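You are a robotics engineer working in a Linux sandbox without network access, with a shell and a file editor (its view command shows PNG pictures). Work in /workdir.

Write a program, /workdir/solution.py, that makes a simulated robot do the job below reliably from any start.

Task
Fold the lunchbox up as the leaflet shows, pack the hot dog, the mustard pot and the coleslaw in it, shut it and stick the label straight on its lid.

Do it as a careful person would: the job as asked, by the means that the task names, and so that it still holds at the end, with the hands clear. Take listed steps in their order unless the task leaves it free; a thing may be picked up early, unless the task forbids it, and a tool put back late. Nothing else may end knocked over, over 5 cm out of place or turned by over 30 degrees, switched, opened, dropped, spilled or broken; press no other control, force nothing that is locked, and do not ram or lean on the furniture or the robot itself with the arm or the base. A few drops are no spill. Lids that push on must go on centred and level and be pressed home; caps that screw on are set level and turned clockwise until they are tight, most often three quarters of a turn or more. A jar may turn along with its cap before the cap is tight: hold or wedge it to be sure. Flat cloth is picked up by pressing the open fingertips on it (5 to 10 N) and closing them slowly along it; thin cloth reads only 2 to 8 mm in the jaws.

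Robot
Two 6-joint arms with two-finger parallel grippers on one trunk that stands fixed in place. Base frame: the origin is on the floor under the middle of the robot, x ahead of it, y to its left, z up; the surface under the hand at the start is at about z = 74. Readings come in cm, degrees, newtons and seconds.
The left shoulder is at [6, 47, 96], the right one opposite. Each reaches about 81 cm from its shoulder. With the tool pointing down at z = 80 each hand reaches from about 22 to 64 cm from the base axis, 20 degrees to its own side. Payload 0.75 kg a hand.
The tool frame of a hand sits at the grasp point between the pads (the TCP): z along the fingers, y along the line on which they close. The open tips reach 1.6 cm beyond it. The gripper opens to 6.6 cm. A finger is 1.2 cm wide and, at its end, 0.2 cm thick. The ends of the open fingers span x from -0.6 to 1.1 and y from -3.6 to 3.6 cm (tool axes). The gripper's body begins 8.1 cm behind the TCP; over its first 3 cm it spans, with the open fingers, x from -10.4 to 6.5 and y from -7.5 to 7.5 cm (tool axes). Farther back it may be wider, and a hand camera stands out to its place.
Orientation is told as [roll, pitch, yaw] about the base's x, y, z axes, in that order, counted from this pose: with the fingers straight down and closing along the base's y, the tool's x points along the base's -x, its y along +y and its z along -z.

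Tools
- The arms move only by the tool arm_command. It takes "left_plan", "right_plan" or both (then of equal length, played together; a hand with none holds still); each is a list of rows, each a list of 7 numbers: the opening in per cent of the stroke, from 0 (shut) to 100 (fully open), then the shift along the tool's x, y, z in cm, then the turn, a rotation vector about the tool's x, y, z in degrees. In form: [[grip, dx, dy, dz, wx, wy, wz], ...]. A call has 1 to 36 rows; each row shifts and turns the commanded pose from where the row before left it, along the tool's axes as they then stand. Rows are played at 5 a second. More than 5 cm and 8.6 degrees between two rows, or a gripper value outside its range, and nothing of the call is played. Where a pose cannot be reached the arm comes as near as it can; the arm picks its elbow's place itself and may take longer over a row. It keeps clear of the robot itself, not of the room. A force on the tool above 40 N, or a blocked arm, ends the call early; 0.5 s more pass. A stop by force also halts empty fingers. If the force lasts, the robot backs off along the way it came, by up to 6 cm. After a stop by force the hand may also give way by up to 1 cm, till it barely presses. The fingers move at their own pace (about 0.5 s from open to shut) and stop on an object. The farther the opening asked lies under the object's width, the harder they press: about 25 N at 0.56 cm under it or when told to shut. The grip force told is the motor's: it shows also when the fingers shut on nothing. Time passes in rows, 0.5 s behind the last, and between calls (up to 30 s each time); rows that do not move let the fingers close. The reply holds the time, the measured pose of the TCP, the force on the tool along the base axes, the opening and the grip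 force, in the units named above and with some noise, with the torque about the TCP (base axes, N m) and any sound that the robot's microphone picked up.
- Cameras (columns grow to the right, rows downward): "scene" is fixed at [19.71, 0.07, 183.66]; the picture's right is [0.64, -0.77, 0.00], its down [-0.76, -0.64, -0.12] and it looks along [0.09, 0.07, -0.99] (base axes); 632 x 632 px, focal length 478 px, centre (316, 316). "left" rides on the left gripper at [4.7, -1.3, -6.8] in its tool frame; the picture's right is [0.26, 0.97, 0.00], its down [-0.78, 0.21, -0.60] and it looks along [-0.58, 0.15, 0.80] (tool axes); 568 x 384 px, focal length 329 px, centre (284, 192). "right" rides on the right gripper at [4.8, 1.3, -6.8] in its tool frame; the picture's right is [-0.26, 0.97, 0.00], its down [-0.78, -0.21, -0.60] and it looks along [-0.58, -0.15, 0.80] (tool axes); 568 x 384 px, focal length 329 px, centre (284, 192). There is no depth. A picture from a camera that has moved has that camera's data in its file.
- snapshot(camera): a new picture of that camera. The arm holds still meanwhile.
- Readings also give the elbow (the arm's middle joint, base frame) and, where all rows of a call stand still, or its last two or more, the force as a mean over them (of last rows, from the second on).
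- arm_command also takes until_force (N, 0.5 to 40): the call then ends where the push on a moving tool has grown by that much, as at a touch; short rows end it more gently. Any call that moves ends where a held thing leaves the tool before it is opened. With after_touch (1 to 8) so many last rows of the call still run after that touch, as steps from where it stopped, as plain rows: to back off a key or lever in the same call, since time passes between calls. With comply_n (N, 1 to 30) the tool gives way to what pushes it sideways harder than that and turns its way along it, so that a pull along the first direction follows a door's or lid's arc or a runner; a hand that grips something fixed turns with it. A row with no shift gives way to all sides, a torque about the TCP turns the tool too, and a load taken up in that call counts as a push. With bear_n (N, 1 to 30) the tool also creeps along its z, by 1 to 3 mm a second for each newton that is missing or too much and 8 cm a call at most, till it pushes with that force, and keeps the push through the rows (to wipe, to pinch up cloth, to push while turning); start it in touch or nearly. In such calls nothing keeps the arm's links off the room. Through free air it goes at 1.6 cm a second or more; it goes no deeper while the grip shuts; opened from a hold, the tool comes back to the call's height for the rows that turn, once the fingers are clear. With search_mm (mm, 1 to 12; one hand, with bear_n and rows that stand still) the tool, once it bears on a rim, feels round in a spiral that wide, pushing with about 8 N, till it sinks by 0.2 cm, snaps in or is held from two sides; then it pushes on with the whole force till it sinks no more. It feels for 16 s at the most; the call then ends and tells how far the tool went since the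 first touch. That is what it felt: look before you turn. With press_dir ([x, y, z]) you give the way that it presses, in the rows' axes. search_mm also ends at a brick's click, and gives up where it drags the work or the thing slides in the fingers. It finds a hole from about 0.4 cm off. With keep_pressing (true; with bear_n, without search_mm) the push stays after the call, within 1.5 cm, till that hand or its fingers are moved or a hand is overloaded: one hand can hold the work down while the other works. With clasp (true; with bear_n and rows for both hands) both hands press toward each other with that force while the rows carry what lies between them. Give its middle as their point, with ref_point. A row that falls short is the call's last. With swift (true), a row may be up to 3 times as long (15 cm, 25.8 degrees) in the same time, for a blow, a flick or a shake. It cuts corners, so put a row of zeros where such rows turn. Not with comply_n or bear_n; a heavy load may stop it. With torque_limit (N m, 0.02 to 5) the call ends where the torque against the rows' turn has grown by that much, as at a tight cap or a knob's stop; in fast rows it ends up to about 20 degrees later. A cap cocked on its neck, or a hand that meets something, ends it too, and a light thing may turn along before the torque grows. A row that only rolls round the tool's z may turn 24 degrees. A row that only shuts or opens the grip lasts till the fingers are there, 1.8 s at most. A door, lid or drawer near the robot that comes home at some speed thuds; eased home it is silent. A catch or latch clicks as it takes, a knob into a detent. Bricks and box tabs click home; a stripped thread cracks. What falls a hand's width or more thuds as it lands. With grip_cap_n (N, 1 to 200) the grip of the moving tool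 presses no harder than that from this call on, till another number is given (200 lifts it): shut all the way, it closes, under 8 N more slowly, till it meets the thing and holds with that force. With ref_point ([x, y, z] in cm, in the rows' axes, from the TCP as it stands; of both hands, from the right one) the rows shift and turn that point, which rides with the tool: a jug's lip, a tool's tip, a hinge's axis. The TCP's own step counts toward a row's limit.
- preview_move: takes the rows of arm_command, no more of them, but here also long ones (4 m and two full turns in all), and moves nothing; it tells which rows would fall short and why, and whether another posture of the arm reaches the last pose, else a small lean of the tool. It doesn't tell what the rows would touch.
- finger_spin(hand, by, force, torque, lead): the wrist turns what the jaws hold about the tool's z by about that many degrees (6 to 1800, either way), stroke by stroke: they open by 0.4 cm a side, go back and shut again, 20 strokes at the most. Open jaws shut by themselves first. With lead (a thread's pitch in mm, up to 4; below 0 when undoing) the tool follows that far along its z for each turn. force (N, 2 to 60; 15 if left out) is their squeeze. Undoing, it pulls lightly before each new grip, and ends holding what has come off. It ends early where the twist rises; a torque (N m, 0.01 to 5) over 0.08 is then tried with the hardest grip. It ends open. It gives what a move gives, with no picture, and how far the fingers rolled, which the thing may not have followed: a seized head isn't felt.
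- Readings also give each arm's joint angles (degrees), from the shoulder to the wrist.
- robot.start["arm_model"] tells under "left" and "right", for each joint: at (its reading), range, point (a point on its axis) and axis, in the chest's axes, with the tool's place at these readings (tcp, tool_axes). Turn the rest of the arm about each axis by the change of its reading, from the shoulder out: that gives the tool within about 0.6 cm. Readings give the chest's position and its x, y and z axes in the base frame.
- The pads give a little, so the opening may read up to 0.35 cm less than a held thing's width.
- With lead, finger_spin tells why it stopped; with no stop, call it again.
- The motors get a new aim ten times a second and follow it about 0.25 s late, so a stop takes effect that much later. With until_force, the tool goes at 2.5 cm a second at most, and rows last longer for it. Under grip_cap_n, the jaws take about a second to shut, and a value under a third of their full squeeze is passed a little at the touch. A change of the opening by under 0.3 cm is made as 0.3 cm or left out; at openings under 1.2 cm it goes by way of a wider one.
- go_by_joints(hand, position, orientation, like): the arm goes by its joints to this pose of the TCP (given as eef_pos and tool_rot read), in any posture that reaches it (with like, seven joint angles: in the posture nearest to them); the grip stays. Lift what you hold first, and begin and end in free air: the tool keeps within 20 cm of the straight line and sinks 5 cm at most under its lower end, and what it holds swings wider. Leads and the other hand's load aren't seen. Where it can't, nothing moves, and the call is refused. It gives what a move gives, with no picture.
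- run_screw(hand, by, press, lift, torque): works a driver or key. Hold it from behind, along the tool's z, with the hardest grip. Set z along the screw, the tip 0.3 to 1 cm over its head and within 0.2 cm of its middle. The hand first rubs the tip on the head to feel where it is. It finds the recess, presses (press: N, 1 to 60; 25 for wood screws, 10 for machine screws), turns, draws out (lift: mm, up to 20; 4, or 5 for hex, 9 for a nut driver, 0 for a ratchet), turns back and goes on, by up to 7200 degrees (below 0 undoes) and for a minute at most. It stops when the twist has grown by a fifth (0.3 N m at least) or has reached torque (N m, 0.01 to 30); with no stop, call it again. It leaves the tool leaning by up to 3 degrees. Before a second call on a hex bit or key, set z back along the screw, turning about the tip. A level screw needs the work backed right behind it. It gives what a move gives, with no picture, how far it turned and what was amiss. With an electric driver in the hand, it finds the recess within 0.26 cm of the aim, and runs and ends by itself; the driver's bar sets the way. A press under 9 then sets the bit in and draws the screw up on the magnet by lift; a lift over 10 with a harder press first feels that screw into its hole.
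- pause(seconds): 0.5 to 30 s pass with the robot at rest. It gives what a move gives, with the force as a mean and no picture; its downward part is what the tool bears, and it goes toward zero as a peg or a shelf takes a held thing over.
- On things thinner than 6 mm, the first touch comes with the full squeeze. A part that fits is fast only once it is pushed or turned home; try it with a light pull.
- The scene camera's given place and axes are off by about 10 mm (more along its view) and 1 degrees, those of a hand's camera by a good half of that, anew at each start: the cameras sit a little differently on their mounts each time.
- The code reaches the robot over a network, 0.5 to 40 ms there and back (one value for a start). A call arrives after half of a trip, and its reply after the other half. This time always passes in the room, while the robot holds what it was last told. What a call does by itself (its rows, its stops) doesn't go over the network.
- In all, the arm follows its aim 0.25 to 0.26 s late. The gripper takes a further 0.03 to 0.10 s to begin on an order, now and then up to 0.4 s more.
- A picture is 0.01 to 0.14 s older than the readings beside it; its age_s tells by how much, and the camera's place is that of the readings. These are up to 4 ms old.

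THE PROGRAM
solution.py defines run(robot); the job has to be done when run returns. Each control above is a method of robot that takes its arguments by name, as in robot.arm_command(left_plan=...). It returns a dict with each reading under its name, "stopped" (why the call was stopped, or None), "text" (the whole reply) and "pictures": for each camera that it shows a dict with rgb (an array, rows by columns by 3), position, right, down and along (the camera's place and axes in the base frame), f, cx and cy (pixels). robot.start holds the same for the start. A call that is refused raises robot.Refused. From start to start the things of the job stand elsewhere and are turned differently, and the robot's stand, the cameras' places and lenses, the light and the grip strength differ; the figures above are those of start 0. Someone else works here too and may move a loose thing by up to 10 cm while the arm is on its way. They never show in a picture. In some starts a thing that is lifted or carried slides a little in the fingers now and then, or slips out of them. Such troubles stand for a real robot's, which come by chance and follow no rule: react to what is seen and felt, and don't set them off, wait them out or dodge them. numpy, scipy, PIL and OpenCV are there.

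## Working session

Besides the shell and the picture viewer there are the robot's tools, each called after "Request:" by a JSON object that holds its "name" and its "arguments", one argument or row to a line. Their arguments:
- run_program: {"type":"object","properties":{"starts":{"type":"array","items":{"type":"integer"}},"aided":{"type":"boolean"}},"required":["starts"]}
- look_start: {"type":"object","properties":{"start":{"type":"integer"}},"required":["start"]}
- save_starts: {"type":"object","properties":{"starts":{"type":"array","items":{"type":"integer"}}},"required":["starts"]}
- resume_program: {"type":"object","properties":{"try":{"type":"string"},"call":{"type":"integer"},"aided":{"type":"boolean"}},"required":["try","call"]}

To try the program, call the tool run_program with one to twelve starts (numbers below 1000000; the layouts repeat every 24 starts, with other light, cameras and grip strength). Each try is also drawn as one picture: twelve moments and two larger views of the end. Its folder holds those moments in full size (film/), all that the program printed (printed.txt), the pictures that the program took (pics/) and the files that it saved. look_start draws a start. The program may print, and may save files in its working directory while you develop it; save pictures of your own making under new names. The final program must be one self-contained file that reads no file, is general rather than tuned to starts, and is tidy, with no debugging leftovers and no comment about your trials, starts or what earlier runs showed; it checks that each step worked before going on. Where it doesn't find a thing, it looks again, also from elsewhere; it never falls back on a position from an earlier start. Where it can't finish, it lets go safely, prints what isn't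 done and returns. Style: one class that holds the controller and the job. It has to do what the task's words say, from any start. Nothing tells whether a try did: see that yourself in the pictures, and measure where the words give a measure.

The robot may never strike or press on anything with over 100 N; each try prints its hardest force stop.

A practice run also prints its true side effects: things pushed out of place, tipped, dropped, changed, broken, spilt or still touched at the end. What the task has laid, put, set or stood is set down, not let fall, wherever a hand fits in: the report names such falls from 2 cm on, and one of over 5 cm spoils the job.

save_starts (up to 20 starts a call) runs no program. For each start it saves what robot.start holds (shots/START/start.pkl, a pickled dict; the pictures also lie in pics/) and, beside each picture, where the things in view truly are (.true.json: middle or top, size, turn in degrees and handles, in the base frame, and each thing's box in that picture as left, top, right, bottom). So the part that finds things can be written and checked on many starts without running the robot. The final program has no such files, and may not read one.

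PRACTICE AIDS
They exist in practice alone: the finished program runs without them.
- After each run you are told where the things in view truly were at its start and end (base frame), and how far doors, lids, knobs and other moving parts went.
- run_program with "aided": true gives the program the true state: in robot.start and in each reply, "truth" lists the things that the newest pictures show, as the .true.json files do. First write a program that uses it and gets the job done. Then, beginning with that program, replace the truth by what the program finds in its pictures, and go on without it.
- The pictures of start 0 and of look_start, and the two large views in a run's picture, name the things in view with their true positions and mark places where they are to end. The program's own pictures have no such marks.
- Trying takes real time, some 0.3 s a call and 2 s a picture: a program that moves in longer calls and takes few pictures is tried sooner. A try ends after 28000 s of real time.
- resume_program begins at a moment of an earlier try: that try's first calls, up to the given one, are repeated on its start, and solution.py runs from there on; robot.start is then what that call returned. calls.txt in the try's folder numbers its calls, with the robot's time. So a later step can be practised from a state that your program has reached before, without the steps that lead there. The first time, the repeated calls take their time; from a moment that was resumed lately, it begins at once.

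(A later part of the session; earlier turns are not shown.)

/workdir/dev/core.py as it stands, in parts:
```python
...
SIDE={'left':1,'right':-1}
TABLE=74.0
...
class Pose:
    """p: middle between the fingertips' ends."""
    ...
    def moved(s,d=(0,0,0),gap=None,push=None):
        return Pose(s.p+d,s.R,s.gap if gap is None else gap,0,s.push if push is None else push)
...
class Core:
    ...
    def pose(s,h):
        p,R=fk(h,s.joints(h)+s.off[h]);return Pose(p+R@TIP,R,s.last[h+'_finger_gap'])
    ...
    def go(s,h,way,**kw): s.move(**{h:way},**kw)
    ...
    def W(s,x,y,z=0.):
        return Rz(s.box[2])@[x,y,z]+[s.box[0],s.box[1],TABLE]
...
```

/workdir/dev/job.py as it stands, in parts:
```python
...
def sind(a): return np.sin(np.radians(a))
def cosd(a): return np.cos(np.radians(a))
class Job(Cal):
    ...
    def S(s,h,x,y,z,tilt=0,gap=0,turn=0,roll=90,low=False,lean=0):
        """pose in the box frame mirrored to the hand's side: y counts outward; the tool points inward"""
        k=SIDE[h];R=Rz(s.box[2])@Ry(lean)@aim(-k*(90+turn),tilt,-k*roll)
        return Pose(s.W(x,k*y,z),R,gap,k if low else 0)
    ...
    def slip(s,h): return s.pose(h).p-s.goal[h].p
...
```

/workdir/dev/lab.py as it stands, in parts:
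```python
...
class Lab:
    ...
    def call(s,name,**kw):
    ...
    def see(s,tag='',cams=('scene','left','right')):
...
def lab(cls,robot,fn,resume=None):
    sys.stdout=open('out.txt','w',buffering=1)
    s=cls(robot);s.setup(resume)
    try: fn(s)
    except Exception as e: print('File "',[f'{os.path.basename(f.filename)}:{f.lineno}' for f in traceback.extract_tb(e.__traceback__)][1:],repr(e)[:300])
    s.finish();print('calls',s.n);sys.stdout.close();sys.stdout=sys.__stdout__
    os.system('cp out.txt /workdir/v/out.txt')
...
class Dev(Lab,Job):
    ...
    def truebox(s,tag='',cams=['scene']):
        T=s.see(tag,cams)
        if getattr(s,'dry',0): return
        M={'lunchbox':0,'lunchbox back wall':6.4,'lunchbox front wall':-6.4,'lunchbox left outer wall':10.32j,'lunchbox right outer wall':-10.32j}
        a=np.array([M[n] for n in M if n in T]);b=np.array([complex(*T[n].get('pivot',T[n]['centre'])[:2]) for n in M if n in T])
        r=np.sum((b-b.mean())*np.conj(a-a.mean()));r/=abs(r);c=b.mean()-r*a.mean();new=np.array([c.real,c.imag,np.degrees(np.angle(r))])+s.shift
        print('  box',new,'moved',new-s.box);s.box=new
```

View /workdir/v/see.png

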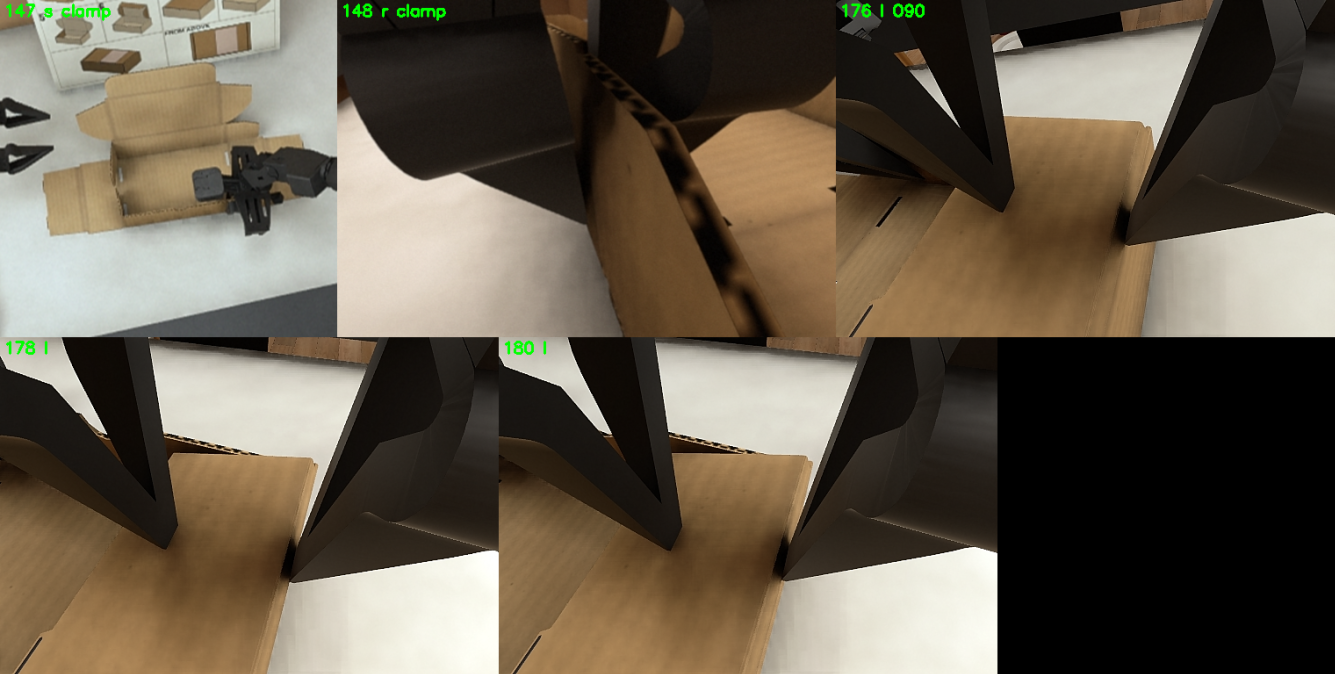

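```bash
cd /workdir && cat >> dev/job.py <<'E'
def _tuck(s,h,X=-1):
    def at(y,z,gap,tilt=0,finger=-1):
        P=s.S(h,X,y,z,tilt,roll=-90);return Pose(P.p,P.R,gap,-SIDE[h]*finger)
    def arc(f,r=4.2,out=10.6,tilt=0):
        y=np.interp(f,[30,90],[10.1,9.6])-r*cosd(f)-.2*sind(f);z=np.interp(f,[30,90],[7.1,6.5])-r*sind(f)+.2*cosd(f)
        return at(y,z,(out-y-.2)/cosd(tilt),tilt)
    s.go(h,[at(6.6,7.8,0,0,1),at(6.5,7.8,0,-5),at(6.6,7.8,6.6,-3),at(6.5,7.6,6.6,22)],speed=4)
    s.go(h,[at(6.3,7.2,4.5,22)],speed=4,hold=1);s.see('O90',[h])
    for W in([arc(10,tilt=16),arc(25,tilt=6)],[arc(35,tilt=4),arc(45,tilt=3)],[arc(55),arc(65)],[arc(75),arc(85),arc(90)]):
        s.go(h,W,speed=4);s.see('',[h]);assert s.slip(h)[2]<1.6
    s.go(h,[at(10,2.3,.6,0,0)],speed=4,hold=2);s.see('squeeze',[h]);s.shots.pop()
    s.go(h,[at(10,2.3,3,0,0),at(10,12,3,0,0)],speed=6);s.see('free',['scene',h])
Job.tuck=_tuck
E
cat > solution.py <<'E'
import sys; sys.path.insert(0,'/workdir/dev')
from lab import *
def exp(s):
    h,o='left','right'
    s.truebox('',['scene',h]);s.shots=[];s.tuck(h)
def run(robot): lab(Dev,robot,exp,('044_start5',173))
E
python3 dev/dry.py 5
```

```text
dry ok, 13 s, calls 191
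```

Request:
{"name": "resume_program", "arguments": {
  "try": "044_start5",
  "call": 173,
  "aided": true
}}

```text
start 5: the program ran to its end; ended at 347 s after 13 calls; force stops 0; side effects: lunch box front is still touched; lunch box left side is still touched; lunch box left inner is still touched; picture: runs/045_start5/film.png
truly, at the start (base frame, cm): lunchbox middle [28.4, 3.4, 74.1], turned -85.0 degrees; hot dog middle [28.0, 33.9, 75.8], turned -180.0 degrees; lunchbox inside top [28.8, 3.4, 74.3], turned -85.0 degrees; mustard pot middle [44.0, 47.1, 75.3], turned 131.0 degrees; coleslaw middle [42.8, 35.3, 75.7], turned 57.0 degrees; label middle [31.0, -33.8, 81.5], turned -111.0 degrees; lunchbox right outer wall middle [29.6, -10.1, 74.1], turned to 0.0 degrees (shut 90.0, open 0.0); lunchbox front wall middle [18.9, 2.6, 74.1], turned to 0.0 degrees (shut 90.0, open 0.0); lunchbox back wall middle [37.9, 4.2, 74.1], turned to -0.0 degrees (shut 90.0, open 0.0); lunchbox right wall top middle [29.9, -13.5, 74.1], turned to 0.0 degrees (shut 90.0, open 0.0); lunchbox right front ear middle [20.1, -10.2, 74.1], turned to -0.0 degrees (shut 90.0, open 0.0); lunchbox right back ear middle [38.9, -8.6, 74.1], turned to 0.0 degrees (shut 90.0, open 0.0); lunchbox left inner wall middle [26.6, 23.7, 74.1], turned to 0.0 degrees (shut 90.0, open 0.0); lunchbox right inner wall middle [30.2, -16.9, 74.1], turned to 0.0 degrees (shut 90.0, open 0.0); lunchbox left back ear middle [36.7, 17.0, 74.1], turned to 0.0 degrees (shut 90.0, open 0.0); lunchbox left wall top middle [26.9, 20.3, 74.1], turned to 0.0 degrees (shut 90.0, open 0.0)
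truly, at the end (base frame, cm): lunchbox middle [43.1, 5.7, 74.1], turned -95.0 degrees; hot dog middle [30.2, 44.8, 75.8], turned -180.0 degrees; lunchbox inside top [43.5, 5.7, 74.3], turned -95.0 degrees; mustard pot middle [44.0, 47.1, 75.3], turned 131.0 degrees; coleslaw middle [52.2, 44.5, 75.7], turned 58.0 degrees; label middle [31.0, -33.8, 81.5], turned -111.0 degrees; lunchbox left inner wall middle [43.9, 13.6, 78.9], turned to 113.0 degrees (shut 90.0, open 0.0); lunchbox left wall top middle [44.1, 15.9, 80.8], turned to 22.2 degrees (shut 90.0, open 0.0); lunchbox left outer wall middle [44.1, 16.0, 77.3], turned to 89.5 degrees (shut 90.0, open 0.0); lunchbox right front ear middle [35.5, -6.5, 77.2], turned to -0.7 degrees (shut 90.0, open 0.0); lunchbox front wall middle [36.8, 6.3, 77.3], turned to 90.8 degrees (shut 90.0, open 0.0); lunchbox right outer wall middle [41.8, -7.7, 74.2], turned to 0.1 degrees (shut 90.0, open 0.0); lunchbox right wall top middle [41.5, -11.2, 74.2], turned to 0.8 degrees (shut 90.0, open 0.0); lunchbox left lid wing middle [53.2, 16.3, 86.6], turned to 6.3 degrees (shut 90.0, open 0.0); lunchbox back wall middle [50.2, 5.0, 77.2], turned to 76.5 degrees (shut 90.0, open 0.0); lunchbox right inner wall middle [41.2, -14.6, 74.2], turned to 0.0 degrees (shut 90.0, open 0.0)
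truly, parts that move: lunchbox right outer wall turns from 90 (shut) to 0 (open) degrees: 0 at the start, 0 to 0.1 on the way, 0.1 at the end; lunchbox front wall turns from 90 (shut) to 0 (open) degrees: 0 at the start, 0 to 91.3 on the way, 90.8 at the end; lunchbox back wall turns from 90 (shut) to 0 (open) degrees: -0 at the start, -0 to 80 on the way, 76.5 at the end; lunchbox right wall top turns from 90 (shut) to 0 (open) degrees: 0 at the start, 0 to 0.8 on the way, 0.8 at the end; lunchbox right front ear turns from 90 (shut) to 0 (open) degrees: -0 at the start, -0.7 to -0 on the way, -0.7 at the end; lunchbox right back ear turns from 90 (shut) to 0 (open) degrees: 0 at the start, -0.9 to 0 on the way, -0.9 at the end; lunchbox left inner wall turns from 90 (shut) to 0 (open) degrees: 0 at the start, -0.2 to 113 on the way, 113 at the end; lunchbox right inner wall turns from 90 (shut) to 0 (open) degrees: 0 at the start, 0 to 0 on the way, 0 at the end
```

```bash
cat /workdir/v/out.txt
```

```text
  SEE[175] : 43.1 5.7 74.1 y-5 t0 F=90.8 B=75.9 lFE=89.9 lO=90.4 lT=21.8 lI=67.1
  box [43.05  5.97 -5.34] moved [ 0.53 -0.13 -2.35]
[176] 340.1 L(-1.0 9.5 6.6) e(0 -2 3) F(9 -8 -1) g6.6
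[177] 341.2 L(-0.8 8.5 6.5) e(2 0 2) F(-9 8 5) g4.6
  SEE[178] O90: 43.1 5.7 74.1 y-5 t0 F=90.9 B=75.6 lFE=90 lO=90.4 lT=16.5 lI=70.4 lW=6.3
[179] 343.3 L(-0.7 8.5 5.4) e(3 1 1) F(-10 12 4) g4.2
  SEE[180] : 43.1 5.7 74.1 y-5 t0 F=90.9 B=75.6 lFE=90 lO=90.4 lT=21 lI=91.1 lW=6.3
[181] 344.3 L(-0.6 8.8 4.6) e(4 1 5) F(-12 14 9) g3.6
  SEE[182] : 43.1 5.7 74.1 y-5 t0 F=90.9 B=75.7 lFE=90 lO=90.4 lT=20.2 lI=108 lW=6.3
[183] 345.3 L(-0.6 8.9 4.5) e(4 -3 14) F(1 -3 24) g3.3
  SEE[184] : 43.1 5.7 74.1 y-5 t0 F=90.8 B=76 lFE=89.9 lO=90.3 lT=20.2 lI=112 lW=6.3
[185] 346.5 L(-0.5 9.0 4.3) e(5 -10 20) F(0 -6 24) g3.2
  SEE[186] : 43.1 5.7 74.1 y-5 t0 F=90.8 B=76.5 lFE=89.6 lO=89.5 lT=22.1 lI=113 lW=6.3
File " ['solution.py:5', 'job.py:169'] AssertionError()
calls 186
```

View /workdir/v/see.png

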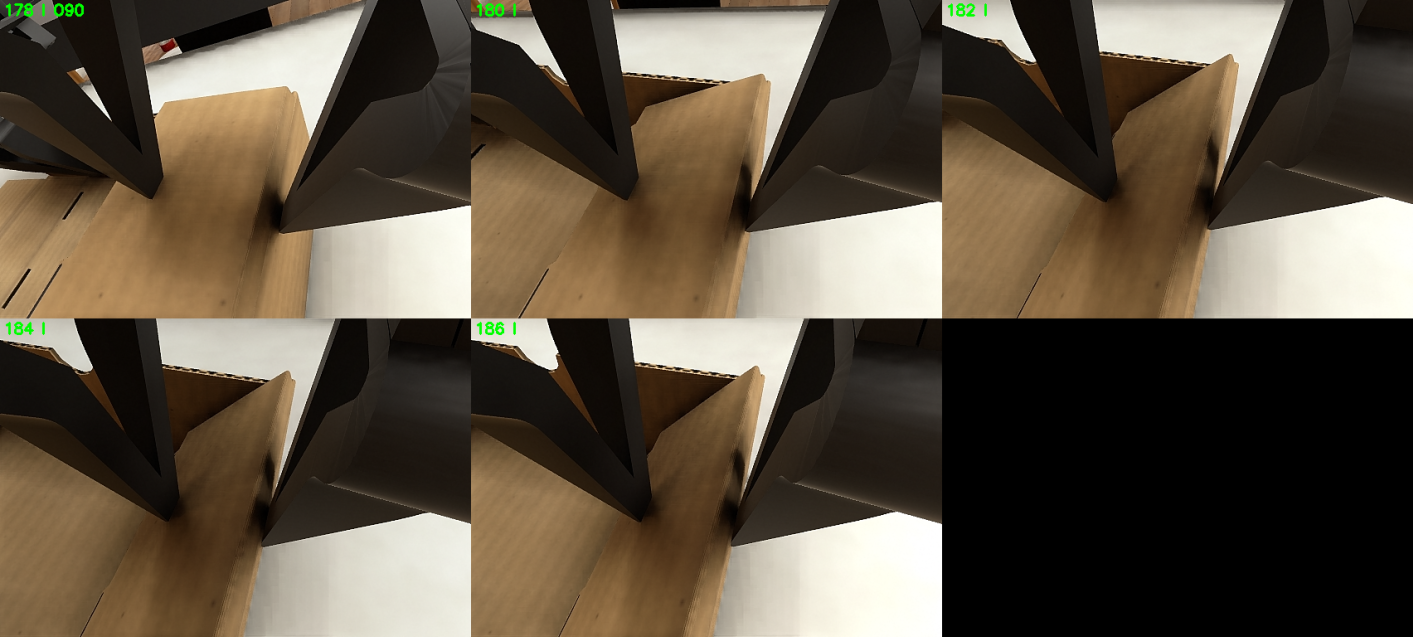

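```bash
cd /workdir && cat > solution.py <<'E'
import sys; sys.path.insert(0,'/workdir/dev')
from lab import *
def exp(s):
    h,o='left','right';R=s.goal[h].R;u=Rz(s.box[2])[:,0];low=-np.sign(R[:,1]@u)
    at=lambda r,z,gap=3.8:Pose(s.W(-6.4,3,z)-u*r,R,gap,low)
    arc=lambda t:at(5*cosd(t)+.2*sind(t),5*sind(t)+.15-.2*cosd(t))
    for w in([],[10],[30],[30,30]):
        s.go(h,[arc(130),arc(146).moved(push=u*6)],speed=6)
        for t in w: s.call('pause',seconds=t)
        s.see('held',[o]);s.go(h,[arc(120),arc(100),arc(80),arc(60)],speed=6);s.see('rest',[o]);s.shots=[]
        if len(w)<2: s.go(h,[arc(80),arc(100),arc(120)],speed=6)
    s.call('pause',seconds=30);s.see('later',[o])
def run(robot): lab(Dev,robot,exp,('036_start5',111))
E
python3 dev/dry.py 5
```

```text
dry ok, 18 s, calls 136
```

Request:
{"name": "resume_program", "arguments": {
  "try": "036_start5",
  "call": 111,
  "aided": true
}}

```text
start 5: the program ran to its end; ended at 357 s after 25 calls; force stops 0; side effects: lunch box is still touched; picture: runs/046_start5/film.png
truly, at the start (base frame, cm): lunchbox middle [28.4, 3.4, 74.1], turned -85.0 degrees; hot dog middle [28.0, 33.9, 75.8], turned -180.0 degrees; lunchbox inside top [28.8, 3.4, 74.3], turned -85.0 degrees; mustard pot middle [44.0, 47.1, 75.3], turned 131.0 degrees; coleslaw middle [42.8, 35.3, 75.7], turned 57.0 degrees; label middle [31.0, -33.8, 81.5], turned -111.0 degrees; lunchbox right outer wall middle [29.6, -10.1, 74.1], turned to 0.0 degrees (shut 90.0, open 0.0); lunchbox front wall middle [18.9, 2.6, 74.1], turned to 0.0 degrees (shut 90.0, open 0.0); lunchbox back wall middle [37.9, 4.2, 74.1], turned to -0.0 degrees (shut 90.0, open 0.0); lunchbox right wall top middle [29.9, -13.5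, 74.1], turned to 0.0 degrees (shut 90.0, open 0.0); lunchbox right front ear middle [20.1, -10.2, 74.1], turned to -0.0 degrees (shut 90.0, open 0.0); lunchbox right back ear middle [38.9, -8.6, 74.1], turned to 0.0 degrees (shut 90.0, open 0.0); lunchbox left inner wall middle [26.6, 23.7, 74.1], turned to 0.0 degrees (shut 90.0, open 0.0); lunchbox right inner wall middle [30.2, -16.9, 74.1], turned to 0.0 degrees (shut 90.0, open 0.0); lunchbox left back ear middle [36.7, 17.0, 74.1], turned to 0.0 degrees (shut 90.0, open 0.0); lunchbox left wall top middle [26.9, 20.3, 74.1], turned to 0.0 degrees (shut 90.0, open 0.0)
truly, at the end (base frame, cm): lunchbox middle [42.8, 6.3, 74.1], turned -92.0 degrees; hot dog middle [30.2, 44.8, 75.8], turned -180.0 degrees; lunchbox inside top [43.2, 6.2, 74.3], turned -92.0 degrees; mustard pot middle [44.0, 47.1, 75.3], turned 131.0 degrees; coleslaw middle [52.2, 44.5, 75.7], turned 58.0 degrees; label middle [31.0, -33.8, 81.5], turned -111.0 degrees; lunchbox front wall middle [36.1, 6.5, 77.3], turned to 84.0 degrees (shut 90.0, open 0.0); lunchbox right outer wall middle [42.4, -7.2, 74.2], turned to 0.1 degrees (shut 90.0, open 0.0); lunchbox right back ear middle [50.4, -6.9, 76.7], turned to -0.8 degrees (shut 90.0, open 0.0); lunchbox right front ear middle [35.6, -6.4, 77.2], turned to -0.4 degrees (shut 90.0, open 0.0); lunchbox right wall top middle [42.3, -10.7, 74.2], turned to 0.7 degrees (shut 90.0, open 0.0); lunchbox back wall middle [50.9, 6.0, 76.8], turned to 57.4 degrees (shut 90.0, open 0.0); lunchbox left front ear middle [36.5, 19.3, 77.2], turned to -0.4 degrees (shut 90.0, open 0.0); lunchbox right inner wall middle [42.1, -14.2, 74.2], turned to -0.0 degrees (shut 90.0, open 0.0); lunchbox left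 outer wall middle [43.2, 19.7, 74.2], turned to 0.0 degrees (shut 90.0, open 0.0); lunchbox right lid wing middle [55.7, -5.7, 84.8], turned to -1.4 degrees (shut 90.0, open 0.0)
truly, parts that move: lunchbox right outer wall turns from 90 (shut) to 0 (open) degrees: 0 at the start, -0.1 to 2.5 on the way, 0.1 at the end; lunchbox front wall turns from 90 (shut) to 0 (open) degrees: 0 at the start, 0 to 141 on the way, 84 at the end; lunchbox back wall turns from 90 (shut) to 0 (open) degrees: -0 at the start, -0 to 82.1 on the way, 57.4 at the end; lunchbox right wall top turns from 90 (shut) to 0 (open) degrees: 0 at the start, 0 to 1.1 on the way, 0.7 at the end; lunchbox right front ear turns from 90 (shut) to 0 (open) degrees: -0 at the start, -12.7 to 2.1 on the way, -0.4 at the end; lunchbox right back ear turns from 90 (shut) to 0 (open) degrees: 0 at the start, -5.7 to 0.8 on the way, -0.8 at the end; lunchbox left inner wall turns from 90 (shut) to 0 (open) degrees: 0 at the start, 0 to 0 on the way, -0 at the end; lunchbox right inner wall turns from 90 (shut) to 0 (open) degrees: 0 at the start, 0 to 0 on the way, -0 at the end
```

```bash
cat /workdir/v/out.txt
```

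```text
[112] 206.8 L(-0.4 2.5 3.5) e(-0 -4 2) F(-19 13 6) g3.9
  SEE[113] held: 42.3 6.3 74.1 y0 t0 F=140 B=58.5 lFE=-9.9 rFE=-9.9
[114] 209.0 L(-7.0 2.8 4.7) e(1 -1 1) F(8 -12 -4) g3.8
  SEE[115] rest: 42.3 6.3 74.1 y0 t0 F=74.5 B=58.5
[116] 210.8 L(-2.3 2.7 4.9) e(-2 -2 1) F(-12 11 3) g3.8
[117] 212.0 L(-0.4 2.6 3.7) e(-1 -3 3) F(-17 14 7) g3.9
  SEE[119] held: 42.4 6.3 74.1 y0 t0 F=140 B=58.2 lFE=-10.8 rFE=-10.8
[120] 224.7 L(-7.0 2.8 4.7) e(1 -1 1) F(8 -12 -4) g3.8
  SEE[121] rest: 42.4 6.3 74.1 y0 t0 F=83.1 B=58.2
[122] 226.5 L(-2.3 2.7 4.8) e(-2 -2 0) F(-12 12 3) g3.8
[123] 227.6 L(-0.4 2.6 3.7) e(-0 -3 3) F(-16 12 8) g3.9
  SEE[125] held: 42.6 6.3 74.1 y-1 t0 F=141 B=57.9 lFE=-12.7 rFE=-12.7
[126] 260.4 L(-7.1 2.8 4.7) e(-0 -1 1) F(8 -10 -3) g3.8
  SEE[127] rest: 42.6 6.3 74.1 y-1 t0 F=84 B=57.9
[128] 262.1 L(-2.3 2.7 4.9) e(-2 -2 0) F(-10 11 3) g3.8
[129] 263.3 L(-0.4 2.7 3.7) e(0 -3 3) F(-15 11 6) g3.9
  SEE[132] held: 42.8 6.2 74.1 y-2 t0 F=140 B=57.5 lFE=-10.4 rFE=-10.4
[133] 326.6 L(-7.0 2.9 4.7) e(0 -0 1) F(8 -12 -3) g3.8
  SEE[134] rest: 42.8 6.2 74.1 y-2 t0 F=84 B=57.5
  SEE[136] later: 42.8 6.3 74.1 y-2 t0 F=84 B=57.4
calls 136
```

```bash
cd /workdir && cat > solution.py <<'E'
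import sys; sys.path.insert(0,'/workdir/dev')
from lab import *
def exp(s):
    h,o='left','right';X=-1
    def at(y,z,gap,tilt=0,finger=-1):
        P=s.S(h,X,y,z,tilt,roll=-90);return Pose(P.p,P.R,gap,-SIDE[h]*finger)
    for k in range(10):
        P=s.pose(h);g=P.gap;z=P.p[2]-TABLE
        s.go(h,[at(10.6,max(z-.7,2),max(g-.9,0),-3,1)],speed=4,hold=2);s.see('',[h])
        if k%3: s.shots.pop()
    s.go(h,[at(10,z,3,0,0),at(10,12,3,0,0)],speed=6);s.see('free',['scene',h])
def run(robot): lab(Dev,robot,exp,('045_start5',182))
E
python3 dev/dry.py 5
```

```text
dry ok, 14 s, calls 205
```

Request:
{"name": "resume_program", "arguments": {
  "try": "045_start5",
  "call": 182,
  "aided": true
}}

```text
start 5: the program ran to its end; ended at 360 s after 23 calls; force stops 0; side effects: lunch box front is still touched; picture: runs/047_start5/film.png
truly, at the start (base frame, cm): lunchbox middle [28.4, 3.4, 74.1], turned -85.0 degrees; hot dog middle [28.0, 33.9, 75.8], turned -180.0 degrees; lunchbox inside top [28.8, 3.4, 74.3], turned -85.0 degrees; mustard pot middle [44.0, 47.1, 75.3], turned 131.0 degrees; coleslaw middle [42.8, 35.3, 75.7], turned 57.0 degrees; label middle [31.0, -33.8, 81.5], turned -111.0 degrees; lunchbox right outer wall middle [29.6, -10.1, 74.1], turned to 0.0 degrees (shut 90.0, open 0.0); lunchbox front wall middle [18.9, 2.6, 74.1], turned to 0.0 degrees (shut 90.0, open 0.0); lunchbox back wall middle [37.9, 4.2, 74.1], turned to -0.0 degrees (shut 90.0, open 0.0); lunchbox right wall top middle [29.9, -13.5, 74.1], turned to 0.0 degrees (shut 90.0, open 0.0); lunchbox right front ear middle [20.1, -10.2, 74.1], turned to -0.0 degrees (shut 90.0, open 0.0); lunchbox right back ear middle [38.9, -8.6, 74.1], turned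 to 0.0 degrees (shut 90.0, open 0.0); lunchbox left inner wall middle [26.6, 23.7, 74.1], turned to 0.0 degrees (shut 90.0, open 0.0); lunchbox right inner wall middle [30.2, -16.9, 74.1], turned to 0.0 degrees (shut 90.0, open 0.0); lunchbox left back ear middle [36.7, 17.0, 74.1], turned to 0.0 degrees (shut 90.0, open 0.0); lunchbox left wall top middle [26.9, 20.3, 74.1], turned to 0.0 degrees (shut 90.0, open 0.0)
truly, at the end (base frame, cm): lunchbox middle [43.1, 5.8, 74.2], turned -95.0 degrees; hot dog middle [30.2, 44.8, 75.8], turned -180.0 degrees; lunchbox inside top [43.5, 5.7, 74.3], turned -95.0 degrees; mustard pot middle [44.0, 47.1, 75.3], turned 131.0 degrees; coleslaw middle [52.2, 44.5, 75.7], turned 58.0 degrees; label middle [31.0, -33.8, 81.5], turned -111.0 degrees; lunchbox right front ear middle [35.6, -6.5, 77.2], turned to -0.7 degrees (shut 90.0, open 0.0); lunchbox left inner wall middle [44.2, 17.9, 81.7], turned to 72.9 degrees (shut 90.0, open 0.0); lunchbox front wall middle [36.8, 6.3, 77.3], turned to 90.9 degrees (shut 90.0, open 0.0); lunchbox right outer wall middle [41.9, -7.7, 74.2], turned to 0.1 degrees (shut 90.0, open 0.0); lunchbox left wall top middle [44.4, 20.1, 79.4], turned to 16.2 degrees (shut 90.0, open 0.0); lunchbox left lid wing middle [52.4, 16.5, 86.7], turned to 6.3 degrees (shut 90.0, open 0.0); lunchbox left front ear middle [40.5, 16.1, 77.1], turned to 87.8 degrees (shut 90.0, open 0.0); lunchbox right wall top middle [41.6, -11.1, 74.2], turned to 0.8 degrees (shut 90.0, open 0.0); lunchbox left outer wall middle [44.2, 18.0, 76.6], turned to 51.2 degrees (shut 90.0, open 0.0); lunchbox left back ear middle [48.1, 15.8, 77.6], turned to 80.9 degrees (shut 90.0, open 0.0)
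truly, parts that move: lunchbox right outer wall turns from 90 (shut) to 0 (open) degrees: 0 at the start, 0 to 0.1 on the way, 0.1 at the end; lunchbox front wall turns from 90 (shut) to 0 (open) degrees: 0 at the start, 0 to 90.9 on the way, 90.9 at the end; lunchbox back wall turns from 90 (shut) to 0 (open) degrees: -0 at the start, -0 to 75.9 on the way, 75.9 at the end; lunchbox right wall top turns from 90 (shut) to 0 (open) degrees: 0 at the start, 0 to 0.8 on the way, 0.8 at the end; lunchbox right front ear turns from 90 (shut) to 0 (open) degrees: -0 at the start, -0.7 to -0 on the way, -0.7 at the end; lunchbox right back ear turns from 90 (shut) to 0 (open) degrees: 0 at the start, 0 to 0 on the way, 0 at the end; lunchbox left inner wall turns from 90 (shut) to 0 (open) degrees: 0 at the start, 0 to 125 on the way, 72.9 at the end; lunchbox right inner wall turns from 90 (shut) to 0 (open) degrees: 0 at the start, 0 to 0 on the way, 0 at the end
```

```bash
cat /workdir/v/out.txt
```

```text
[183] 345.7 L(-0.6 8.9 4.5) e(4 -2 7) F(-10 9 9) g3.3
  SEE[184] : 43.1 5.7 74.1 y-5 t0 F=90.9 lFE=90 lBE=91 lO=90.4 lT=21.4 lI=112 lW=6.3
[185] 346.9 L(-0.6 9.1 4.5) e(4 -2 8) F(10 -9 4) g3.2
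  SEE[186] : 43.1 5.7 74.1 y-5 t0 F=90.9 lFE=89.6 lBE=89.5 lO=89.6 lT=21.2 lI=114 lW=6.3
[187] 348.6 L(-0.6 9.2 4.5) e(4 -2 8) F(11 -10 1) g3.0
  SEE[188] : 43.1 5.7 74.1 y-5 t0 F=90.9 lFE=89.6 lBE=89.5 lO=89.7 lT=21.1 lI=116 lW=6.3
[189] 350.2 L(-0.5 9.3 4.5) e(5 -2 7) F(8 -8 2) g2.7
  SEE[190] : 43.1 5.7 74.1 y-5 t0 F=90.9 lFE=89.6 lBE=89.5 lO=89.7 lT=23.1 lI=117 lW=6.3
[191] 351.4 L(-0.6 9.5 4.5) e(4 -1 8) F(10 -10 1) g2.5
  SEE[192] : 43.1 5.7 74.1 y-5 t0 F=90.9 lFE=89.6 lBE=89.5 lO=89.7 lT=25.1 lI=118 lW=6.3
[193] 352.6 L(-0.6 9.5 4.5) e(4 -2 8) F(3 -2 -2) g2.3
  SEE[194] : 43.1 5.7 74.2 y-5 t0 F=90.9 lFE=89.6 lBE=89.5 lO=89.7 lT=27.1 lI=118 lW=6.3
[195] 353.8 L(-0.6 9.6 4.5) e(4 -2 7) F(10 -8 2) g2.2
  SEE[196] : 43.1 5.7 74.1 y-5 t0 F=90.9 lFE=89.6 lBE=89.5 lO=89.7 lT=29.2 lI=119 lW=6.3
[197] 355.5 L(-0.6 9.7 4.5) e(4 -2 7) F(10 -10 1) g2.0
  SEE[198] : 43.1 5.7 74.1 y-5 t0 F=90.9 lFE=89.6 lBE=89.5 lO=89.8 lT=32.1 lI=120 lW=6.3
[199] 356.7 L(-0.6 9.8 4.5) e(4 -2 7) F(10 -10 1) g1.8
  SEE[200] : 43.1 5.7 74.1 y-5 t0 F=90.9 lFE=89.7 lBE=89.7 lO=90.1 lT=32.5 lI=123 lW=6.3
[201] 357.9 L(-0.6 9.9 4.6) e(4 -2 7) F(6 -6 1) g1.5
  SEE[202] : 43.1 5.7 74.1 y-5 t0 F=90.9 lFE=90 lBE=89.9 lO=90.4 lT=35.9 lI=125 lW=6.3
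[203] 360.0 L(-1.0 10.0 12.0) e(0 0 -0) F(-1 1 -7) g3.0
  SEE[205] free: 43.1 5.8 74.2 y-5 t0 F=90.9 lFE=87.8 lBE=80.9 lO=51.2 lT=16.2 lI=72.9 lW=6.3
calls 205
```

View /workdir/v/see.png

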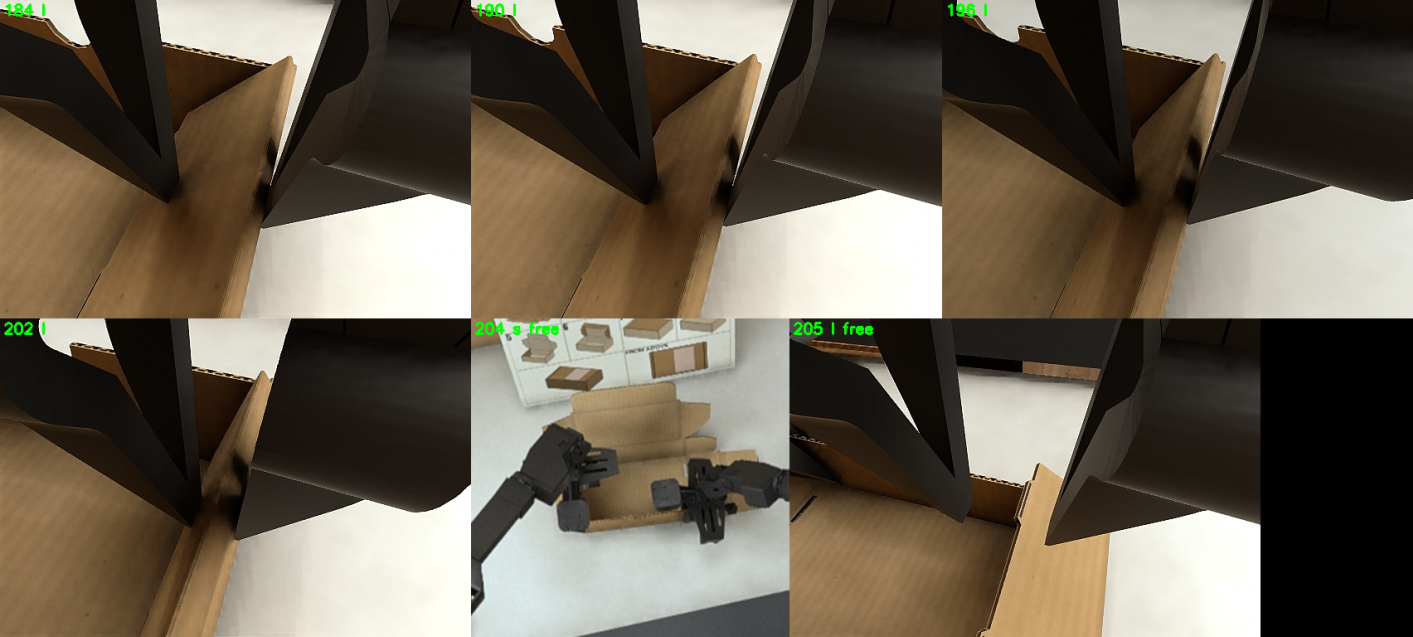

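```bash
cd /workdir && cat > solution.py <<'E'
import sys; sys.path.insert(0,'/workdir/dev')
from lab import *
def exp(s):
    h,o='left','right';X=-1
    def at(y,z,gap,tilt=0,finger=-1):
        P=s.S(h,X,y,z,tilt,roll=-90);return Pose(P.p,P.R,gap,-SIDE[h]*finger)
    for k in range(7):
        P=s.pose(h);g=P.gap;z=P.p[2]-TABLE
        s.go(h,[at(10.5,max(z-.7,2),max(g-.5,0),0,1).moved(gap=0)],speed=4,hold=6);s.see('',[h]);print(s.last[h+'_grip_force'])
        if k%3: s.shots.pop()
    for k in range(3):
        P=s.pose(h);g=P.gap;z=P.p[2]-TABLE
        s.go(h,[at(10,z,g+.7,0,0),at(10,max(z-1.5,1.2),g+.7,0,0)],speed=4,hold=2);s.go(h,s.goal[h].moved(gap=0),hold=8);s.see('',[h])
    s.go(h,[at(10,z,3,0,0),at(10,12,3,0,0)],speed=6);s.see('free',['scene',h])
def run(robot): lab(Dev,robot,exp,('045_start5',182))
E
python3 dev/dry.py 5
```

```text
dry ok, 27 s, calls 208
```

Request:
{"name": "resume_program", "arguments": {
  "try": "045_start5",
  "call": 182,
  "aided": true
}}

```text
start 5: the program ran to its end; ended at 375 s after 26 calls; force stops 0; side effects: lunch box front is still touched; picture: runs/048_start5/film.png
truly, at the start (base frame, cm): lunchbox middle [28.4, 3.4, 74.1], turned -85.0 degrees; hot dog middle [28.0, 33.9, 75.8], turned -180.0 degrees; lunchbox inside top [28.8, 3.4, 74.3], turned -85.0 degrees; mustard pot middle [44.0, 47.1, 75.3], turned 131.0 degrees; coleslaw middle [42.8, 35.3, 75.7], turned 57.0 degrees; label middle [31.0, -33.8, 81.5], turned -111.0 degrees; lunchbox right outer wall middle [29.6, -10.1, 74.1], turned to 0.0 degrees (shut 90.0, open 0.0); lunchbox front wall middle [18.9, 2.6, 74.1], turned to 0.0 degrees (shut 90.0, open 0.0); lunchbox back wall middle [37.9, 4.2, 74.1], turned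 to -0.0 degrees (shut 90.0, open 0.0); lunchbox right wall top middle [29.9, -13.5, 74.1], turned to 0.0 degrees (shut 90.0, open 0.0); lunchbox right front ear middle [20.1, -10.2, 74.1], turned to -0.0 degrees (shut 90.0, open 0.0); lunchbox right back ear middle [38.9, -8.6, 74.1], turned to 0.0 degrees (shut 90.0, open 0.0); lunchbox left inner wall middle [26.6, 23.7, 74.1], turned to 0.0 degrees (shut 90.0, open 0.0); lunchbox right inner wall middle [30.2, -16.9, 74.1], turned to 0.0 degrees (shut 90.0, open 0.0); lunchbox left back ear middle [36.7, 17.0, 74.1], turned to 0.0 degrees (shut 90.0, open 0.0); lunchbox left wall top middle [26.9, 20.3, 74.1], turned to 0.0 degrees (shut 90.0, open 0.0)
truly, at the end (base frame, cm): lunchbox middle [43.0, 5.9, 74.2], turned -95.0 degrees; hot dog middle [30.2, 44.8, 75.8], turned -180.0 degrees; lunchbox inside top [43.4, 5.8, 74.3], turned -95.0 degrees; mustard pot middle [44.0, 47.1, 75.3], turned 131.0 degrees; coleslaw middle [52.2, 44.5, 75.7], turned 58.0 degrees; label middle [31.0, -33.8, 81.5], turned -111.0 degrees; lunchbox right front ear middle [35.6, -6.4, 77.2], turned to -0.7 degrees (shut 90.0, open 0.0); lunchbox left inner wall middle [43.9, 17.3, 80.9], turned to 74.5 degrees (shut 90.0, open 0.0); lunchbox front wall middle [36.7, 6.4, 77.3], turned to 90.8 degrees (shut 90.0, open 0.0); lunchbox right outer wall middle [42.0, -7.6, 74.2], turned to 0.1 degrees (shut 90.0, open 0.0); lunchbox left lid wing middle [52.2, 16.7, 86.7], turned to 6.3 degrees (shut 90.0, open 0.0); lunchbox left wall top middle [44.2, 20.1, 79.5], turned to 31.8 degrees (shut 90.0, open 0.0); lunchbox left front ear middle [40.3, 16.2, 77.1], turned to 87.8 degrees (shut 90.0, open 0.0); lunchbox right wall top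 middle [41.7, -11.1, 74.2], turned to 0.7 degrees (shut 90.0, open 0.0); lunchbox left back ear middle [48.0, 16.0, 77.6], turned to 80.9 degrees (shut 90.0, open 0.0); lunchbox left outer wall middle [44.0, 18.1, 76.6], turned to 51.8 degrees (shut 90.0, open 0.0)
truly, parts that move: lunchbox right outer wall turns from 90 (shut) to 0 (open) degrees: 0 at the start, 0 to 0.1 on the way, 0.1 at the end; lunchbox front wall turns from 90 (shut) to 0 (open) degrees: 0 at the start, 0 to 91 on the way, 90.8 at the end; lunchbox back wall turns from 90 (shut) to 0 (open) degrees: -0 at the start, -0 to 82.7 on the way, 82.7 at the end; lunchbox right wall top turns from 90 (shut) to 0 (open) degrees: 0 at the start, 0 to 0.8 on the way, 0.7 at the end; lunchbox right front ear turns from 90 (shut) to 0 (open) degrees: -0 at the start, -0.7 to -0 on the way, -0.7 at the end; lunchbox right back ear turns from 90 (shut) to 0 (open) degrees: 0 at the start, 0 to 0 on the way, 0 at the end; lunchbox left inner wall turns from 90 (shut) to 0 (open) degrees: 0 at the start, 0 to 125.1 on the way, 74.5 at the end; lunchbox right inner wall turns from 90 (shut) to 0 (open) degrees: 0 at the start, 0 to 0 on the way, 0 at the end
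```

```bash
cat /workdir/v/out.txt
```

```text
[183] 346.3 L(-0.6 9.0 4.5) e(4 1 6) F(-10 12 9) g3.2
  SEE[184] : 43.1 5.7 74.1 y-5 t0 F=90.9 B=76.4 lBE=90.5 lO=90.1 lT=20.6 lI=113 lW=6.3
19.3
[185] 348.3 L(-0.6 9.2 4.5) e(4 1 7) F(2 -1 7) g2.9
  SEE[186] : 43.1 5.7 74.1 y-5 t0 F=90.9 B=77.2 lBE=90 lO=89.9 lT=21.1 lI=116 lW=6.3
17.5
[187] 350.9 L(-0.5 9.4 4.5) e(5 2 7) F(5 -3 1) g2.5
  SEE[188] : 43.1 5.7 74.1 y-6 t0 F=90.9 B=78.2 lBE=89.5 lO=89.7 lT=24.3 lI=117 lW=6.3
17.8
[189] 352.9 L(-0.5 9.5 4.5) e(5 1 7) F(10 -6 1) g2.3
  SEE[190] : 43.1 5.7 74.1 y-6 t0 F=90.9 B=78.9 lBE=89.5 lO=89.7 lT=27 lI=118 lW=6.3
16.6
[191] 355.4 L(-0.5 9.6 4.4) e(5 1 7) F(5 -4 0) g2.0
  SEE[192] : 43.1 5.7 74.1 y-6 t0 F=90.9 B=79.9 lBE=89.5 lO=89.8 lT=31.2 lI=120 lW=6.3
18.2
[193] 357.9 L(-0.5 9.8 4.5) e(5 2 7) F(11 -7 2) g1.5
  SEE[194] : 43.1 5.7 74.1 y-6 t0 F=90.9 B=80.9 lBE=89.9 lO=90.4 lT=35.1 lI=125 lW=6.3
21.3
[195] 359.9 L(-0.5 9.9 4.5) e(5 0 7) F(10 -8 1) g1.3
  SEE[196] : 43.1 5.7 74.1 y-6 t0 F=90.9 B=81.4 lBE=89.9 lO=90.4 lT=40.9 lI=124 lW=6.3
16.8
[197] 361.5 L(-0.8 9.8 3.1) e(2 -2 2) F(-3 -0 5) g2.0
[198] 364.0 L(-0.8 10.2 3.0) e(2 2 0) F(2 -0 6) g0.8
  SEE[199] : 43.1 5.8 74.1 y-5 t0 F=90.9 B=82.2 lBE=90 lO=90.5 lT=56.7 lI=122 lW=6.3
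[200] 366.0 L(-1.1 10.0 1.3) e(-1 0 -2) F(-4 2 5) g1.6
[201] 368.6 L(-1.0 10.2 1.2) e(0 2 -3) F(-3 4 6) g0.8
  SEE[202] : 43.1 5.8 74.1 y-5 t0 F=90.9 B=82.6 lBE=90 lO=90.4 lT=58.3 lI=121 lW=6.3
[203] 370.0 L(-1.0 10.0 1.1) e(0 0 -1) F(1 -2 6) g1.6
[204] 372.5 L(-0.9 10.2 1.0) e(1 2 -2) F(3 -2 8) g0.8
  SEE[205] : 43.1 5.8 74.1 y-5 t0 F=91 B=82.7 lBE=90 lO=90.4 lT=58.7 lI=121 lW=6.3
[206] 375.1 L(-0.8 10.1 12.1) e(2 1 1) F(-2 2 -7) g3.0
  SEE[208] free: 43.0 5.9 74.2 y-5 t0 F=90.8 lBE=80.9 lO=51.8 lT=31.8 lI=74.5 lW=6.3
calls 208
```

View /workdir/v/see.png

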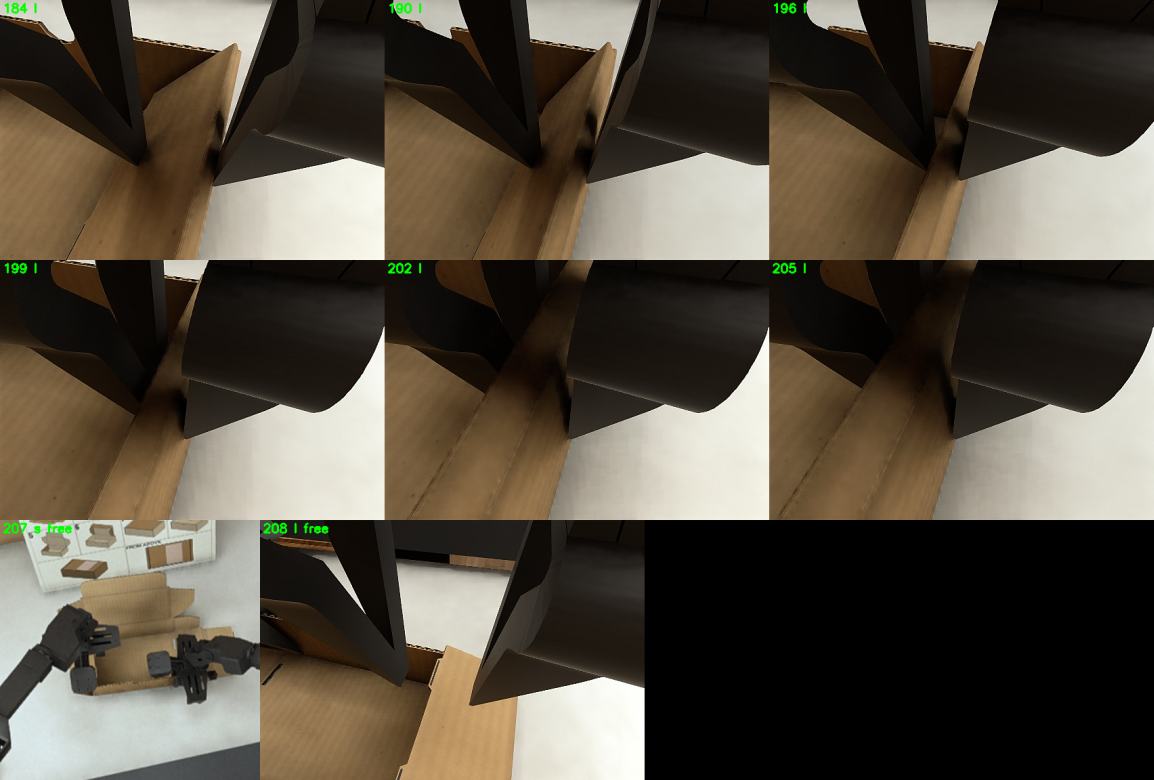

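```bash
cd /workdir && cat > solution.py <<'E'
import sys; sys.path.insert(0,'/workdir/dev')
from lab import *
def exp(s):
    h,o='left','right';X=-1
    def at(y,z,gap,tilt=0,finger=-1):
        P=s.S(h,X,y,z,tilt,roll=-90);return Pose(P.p,P.R,gap,-SIDE[h]*finger)
    for k,cap in enumerate((200,200,12,12,8,8,5,5)):
        P=s.pose(h);g=P.gap;z=P.p[2]-TABLE
        s.go(h,[at(10.1,max(z-1.0,.6),0,0,0)],speed=2,hold=8,grip_cap_n=cap);s.see('',[h]);print(s.last[h+'_grip_force'])
        if k%3: s.shots.pop()
    s.go(h,[at(10,z,3,0,0),at(10,12,3,0,0)],speed=6,grip_cap_n=200);s.see('free',['scene',h])
def run(robot): lab(Dev,robot,exp,('048_start5',199))
E
python3 dev/dry.py 5
```

```text
dry ok, 22 s, calls 218
```

Request:
{"name": "resume_program", "arguments": {
  "try": "048_start5",
  "call": 199,
  "aided": true
}}

```text
start 5: the program ran to its end; ended at 386 s after 19 calls; force stops 0; side effects: lunch box front is still touched; picture: runs/049_start5/film.png
truly, at the start (base frame, cm): lunchbox middle [28.4, 3.4, 74.1], turned -85.0 degrees; hot dog middle [28.0, 33.9, 75.8], turned -180.0 degrees; lunchbox inside top [28.8, 3.4, 74.3], turned -85.0 degrees; mustard pot middle [44.0, 47.1, 75.3], turned 131.0 degrees; coleslaw middle [42.8, 35.3, 75.7], turned 57.0 degrees; label middle [31.0, -33.8, 81.5], turned -111.0 degrees; lunchbox right outer wall middle [29.6, -10.1, 74.1], turned to 0.0 degrees (shut 90.0, open 0.0); lunchbox front wall middle [18.9, 2.6, 74.1], turned to 0.0 degrees (shut 90.0, open 0.0); lunchbox back wall middle [37.9, 4.2, 74.1], turned to -0.0 degrees (shut 90.0, open 0.0); lunchbox right wall top middle [29.9, -13.5, 74.1], turned to 0.0 degrees (shut 90.0, open 0.0); lunchbox right front ear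 middle [20.1, -10.2, 74.1], turned to -0.0 degrees (shut 90.0, open 0.0); lunchbox right back ear middle [38.9, -8.6, 74.1], turned to 0.0 degrees (shut 90.0, open 0.0); lunchbox left inner wall middle [26.6, 23.7, 74.1], turned to 0.0 degrees (shut 90.0, open 0.0); lunchbox right inner wall middle [30.2, -16.9, 74.1], turned to 0.0 degrees (shut 90.0, open 0.0); lunchbox left back ear middle [36.7, 17.0, 74.1], turned to 0.0 degrees (shut 90.0, open 0.0); lunchbox left wall top middle [26.9, 20.3, 74.1], turned to 0.0 degrees (shut 90.0, open 0.0)
truly, at the end (base frame, cm): lunchbox middle [43.0, 5.9, 74.2], turned -94.0 degrees; hot dog middle [30.2, 44.8, 75.8], turned -180.0 degrees; lunchbox inside top [43.4, 5.9, 74.3], turned -94.0 degrees; mustard pot middle [44.0, 47.1, 75.3], turned 131.0 degrees; coleslaw middle [52.2, 44.5, 75.7], turned 58.0 degrees; label middle [31.0, -33.8, 81.5], turned -111.0 degrees; lunchbox right front ear middle [35.7, -6.5, 77.2], turned to -0.7 degrees (shut 90.0, open 0.0); lunchbox left inner wall middle [43.9, 17.2, 80.8], turned to 74.5 degrees (shut 90.0, open 0.0); lunchbox front wall middle [36.7, 6.4, 77.3], turned to 90.8 degrees (shut 90.0, open 0.0); lunchbox right outer wall middle [42.0, -7.6, 74.2], turned to 0.1 degrees (shut 90.0, open 0.0); lunchbox left lid wing middle [52.1, 16.8, 86.7], turned to 6.2 degrees (shut 90.0, open 0.0); lunchbox left wall top middle [44.1, 20.1, 79.5], turned to 34.6 degrees (shut 90.0, open 0.0); lunchbox left front ear middle [40.3, 16.2, 77.1], turned to 87.8 degrees (shut 90.0, open 0.0); lunchbox right wall top middle [41.7, -11.1, 74.2], turned to 0.7 degrees (shut 90.0, open 0.0); lunchbox left back ear middle [47.9, 16.0, 77.6], turned to 80.9 degrees (shut 90.0, open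 0.0); lunchbox left outer wall middle [43.9, 18.1, 76.6], turned to 51.8 degrees (shut 90.0, open 0.0)
truly, parts that move: lunchbox right outer wall turns from 90 (shut) to 0 (open) degrees: 0 at the start, 0 to 0.1 on the way, 0.1 at the end; lunchbox front wall turns from 90 (shut) to 0 (open) degrees: 0 at the start, 0 to 90.9 on the way, 90.8 at the end; lunchbox back wall turns from 90 (shut) to 0 (open) degrees: -0 at the start, -0 to 82.9 on the way, 82.9 at the end; lunchbox right wall top turns from 90 (shut) to 0 (open) degrees: 0 at the start, 0 to 0.8 on the way, 0.7 at the end; lunchbox right front ear turns from 90 (shut) to 0 (open) degrees: -0 at the start, -0.7 to -0 on the way, -0.7 at the end; lunchbox right back ear turns from 90 (shut) to 0 (open) degrees: 0 at the start, 0 to 0 on the way, 0 at the end; lunchbox left inner wall turns from 90 (shut) to 0 (open) degrees: 0 at the start, 0 to 125.1 on the way, 74.5 at the end; lunchbox right inner wall turns from 90 (shut) to 0 (open) degrees: 0 at the start, 0 to 0 on the way, 0 at the end
```

```bash
cat /workdir/v/out.txt
```

```text
[200] 366.8 L(-0.7 10.2 2.9) e(3 1 10) F(-4 3 21) g0.8
  SEE[201] : 43.1 5.8 74.1 y-5 t0 F=90.9 B=82.6 lBE=90 lO=90.4 lT=59.3 lI=120 lW=6.3
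20.6
[202] 369.2 L(-0.7 10.2 2.9) e(3 1 10) F(-3 4 22) g0.8
  SEE[203] : 43.1 5.8 74.1 y-5 t0 F=90.9 B=82.7 lBE=90 lO=90.4 lT=59.9 lI=120 lW=6.3
21.2
[204] 371.6 L(-0.7 10.2 2.9) e(3 1 9) F(-9 9 19) g0.8
  SEE[205] : 43.1 5.8 74.1 y-5 t0 F=90.9 B=82.8 lBE=90 lO=90.4 lT=60.5 lI=119 lW=6.3
13.3
[206] 374.0 L(-0.6 10.2 2.9) e(4 1 10) F(-7 7 18) g0.8
  SEE[207] : 43.1 5.8 74.1 y-5 t0 F=90.9 B=82.8 lBE=90 lO=90.4 lT=60.7 lI=119 lW=6.3
13.1
[208] 376.4 L(-0.6 10.2 2.5) e(4 1 6) F(-3 4 13) g0.9
  SEE[209] : 43.1 5.8 74.1 y-5 t0 F=90.9 B=82.9 lBE=90 lO=90.4 lT=60.8 lI=119 lW=6.3
7.4
[210] 378.8 L(-0.6 10.2 2.1) e(4 1 6) F(-3 3 14) g0.9
  SEE[211] : 43.1 5.8 74.1 y-5 t0 F=90.9 B=82.9 lBE=90 lO=90.4 lT=60.9 lI=119 lW=6.3
7.6
[212] 381.2 L(-0.5 10.2 1.5) e(5 1 4) F(3 -2 10) g0.9
  SEE[213] : 43.1 5.8 74.1 y-5 t0 F=90.9 B=82.9 lBE=90 lO=90.4 lT=60.6 lI=119 lW=6.2
4.6
[214] 383.8 L(-0.6 10.2 1.0) e(4 1 4) F(2 -1 10) g0.9
  SEE[215] : 43.1 5.8 74.1 y-5 t0 F=90.9 B=82.9 lBE=90 lO=90.4 lT=60.6 lI=119 lW=6.2
4.7
[216] 386.4 L(-0.8 9.9 12.1) e(2 -1 1) F(-4 1 -6) g3.0
  SEE[218] free: 43.0 5.9 74.2 y-4 t0 F=90.8 lBE=80.9 lO=51.8 lT=34.6 lI=74.5 lW=6.2
calls 218
```

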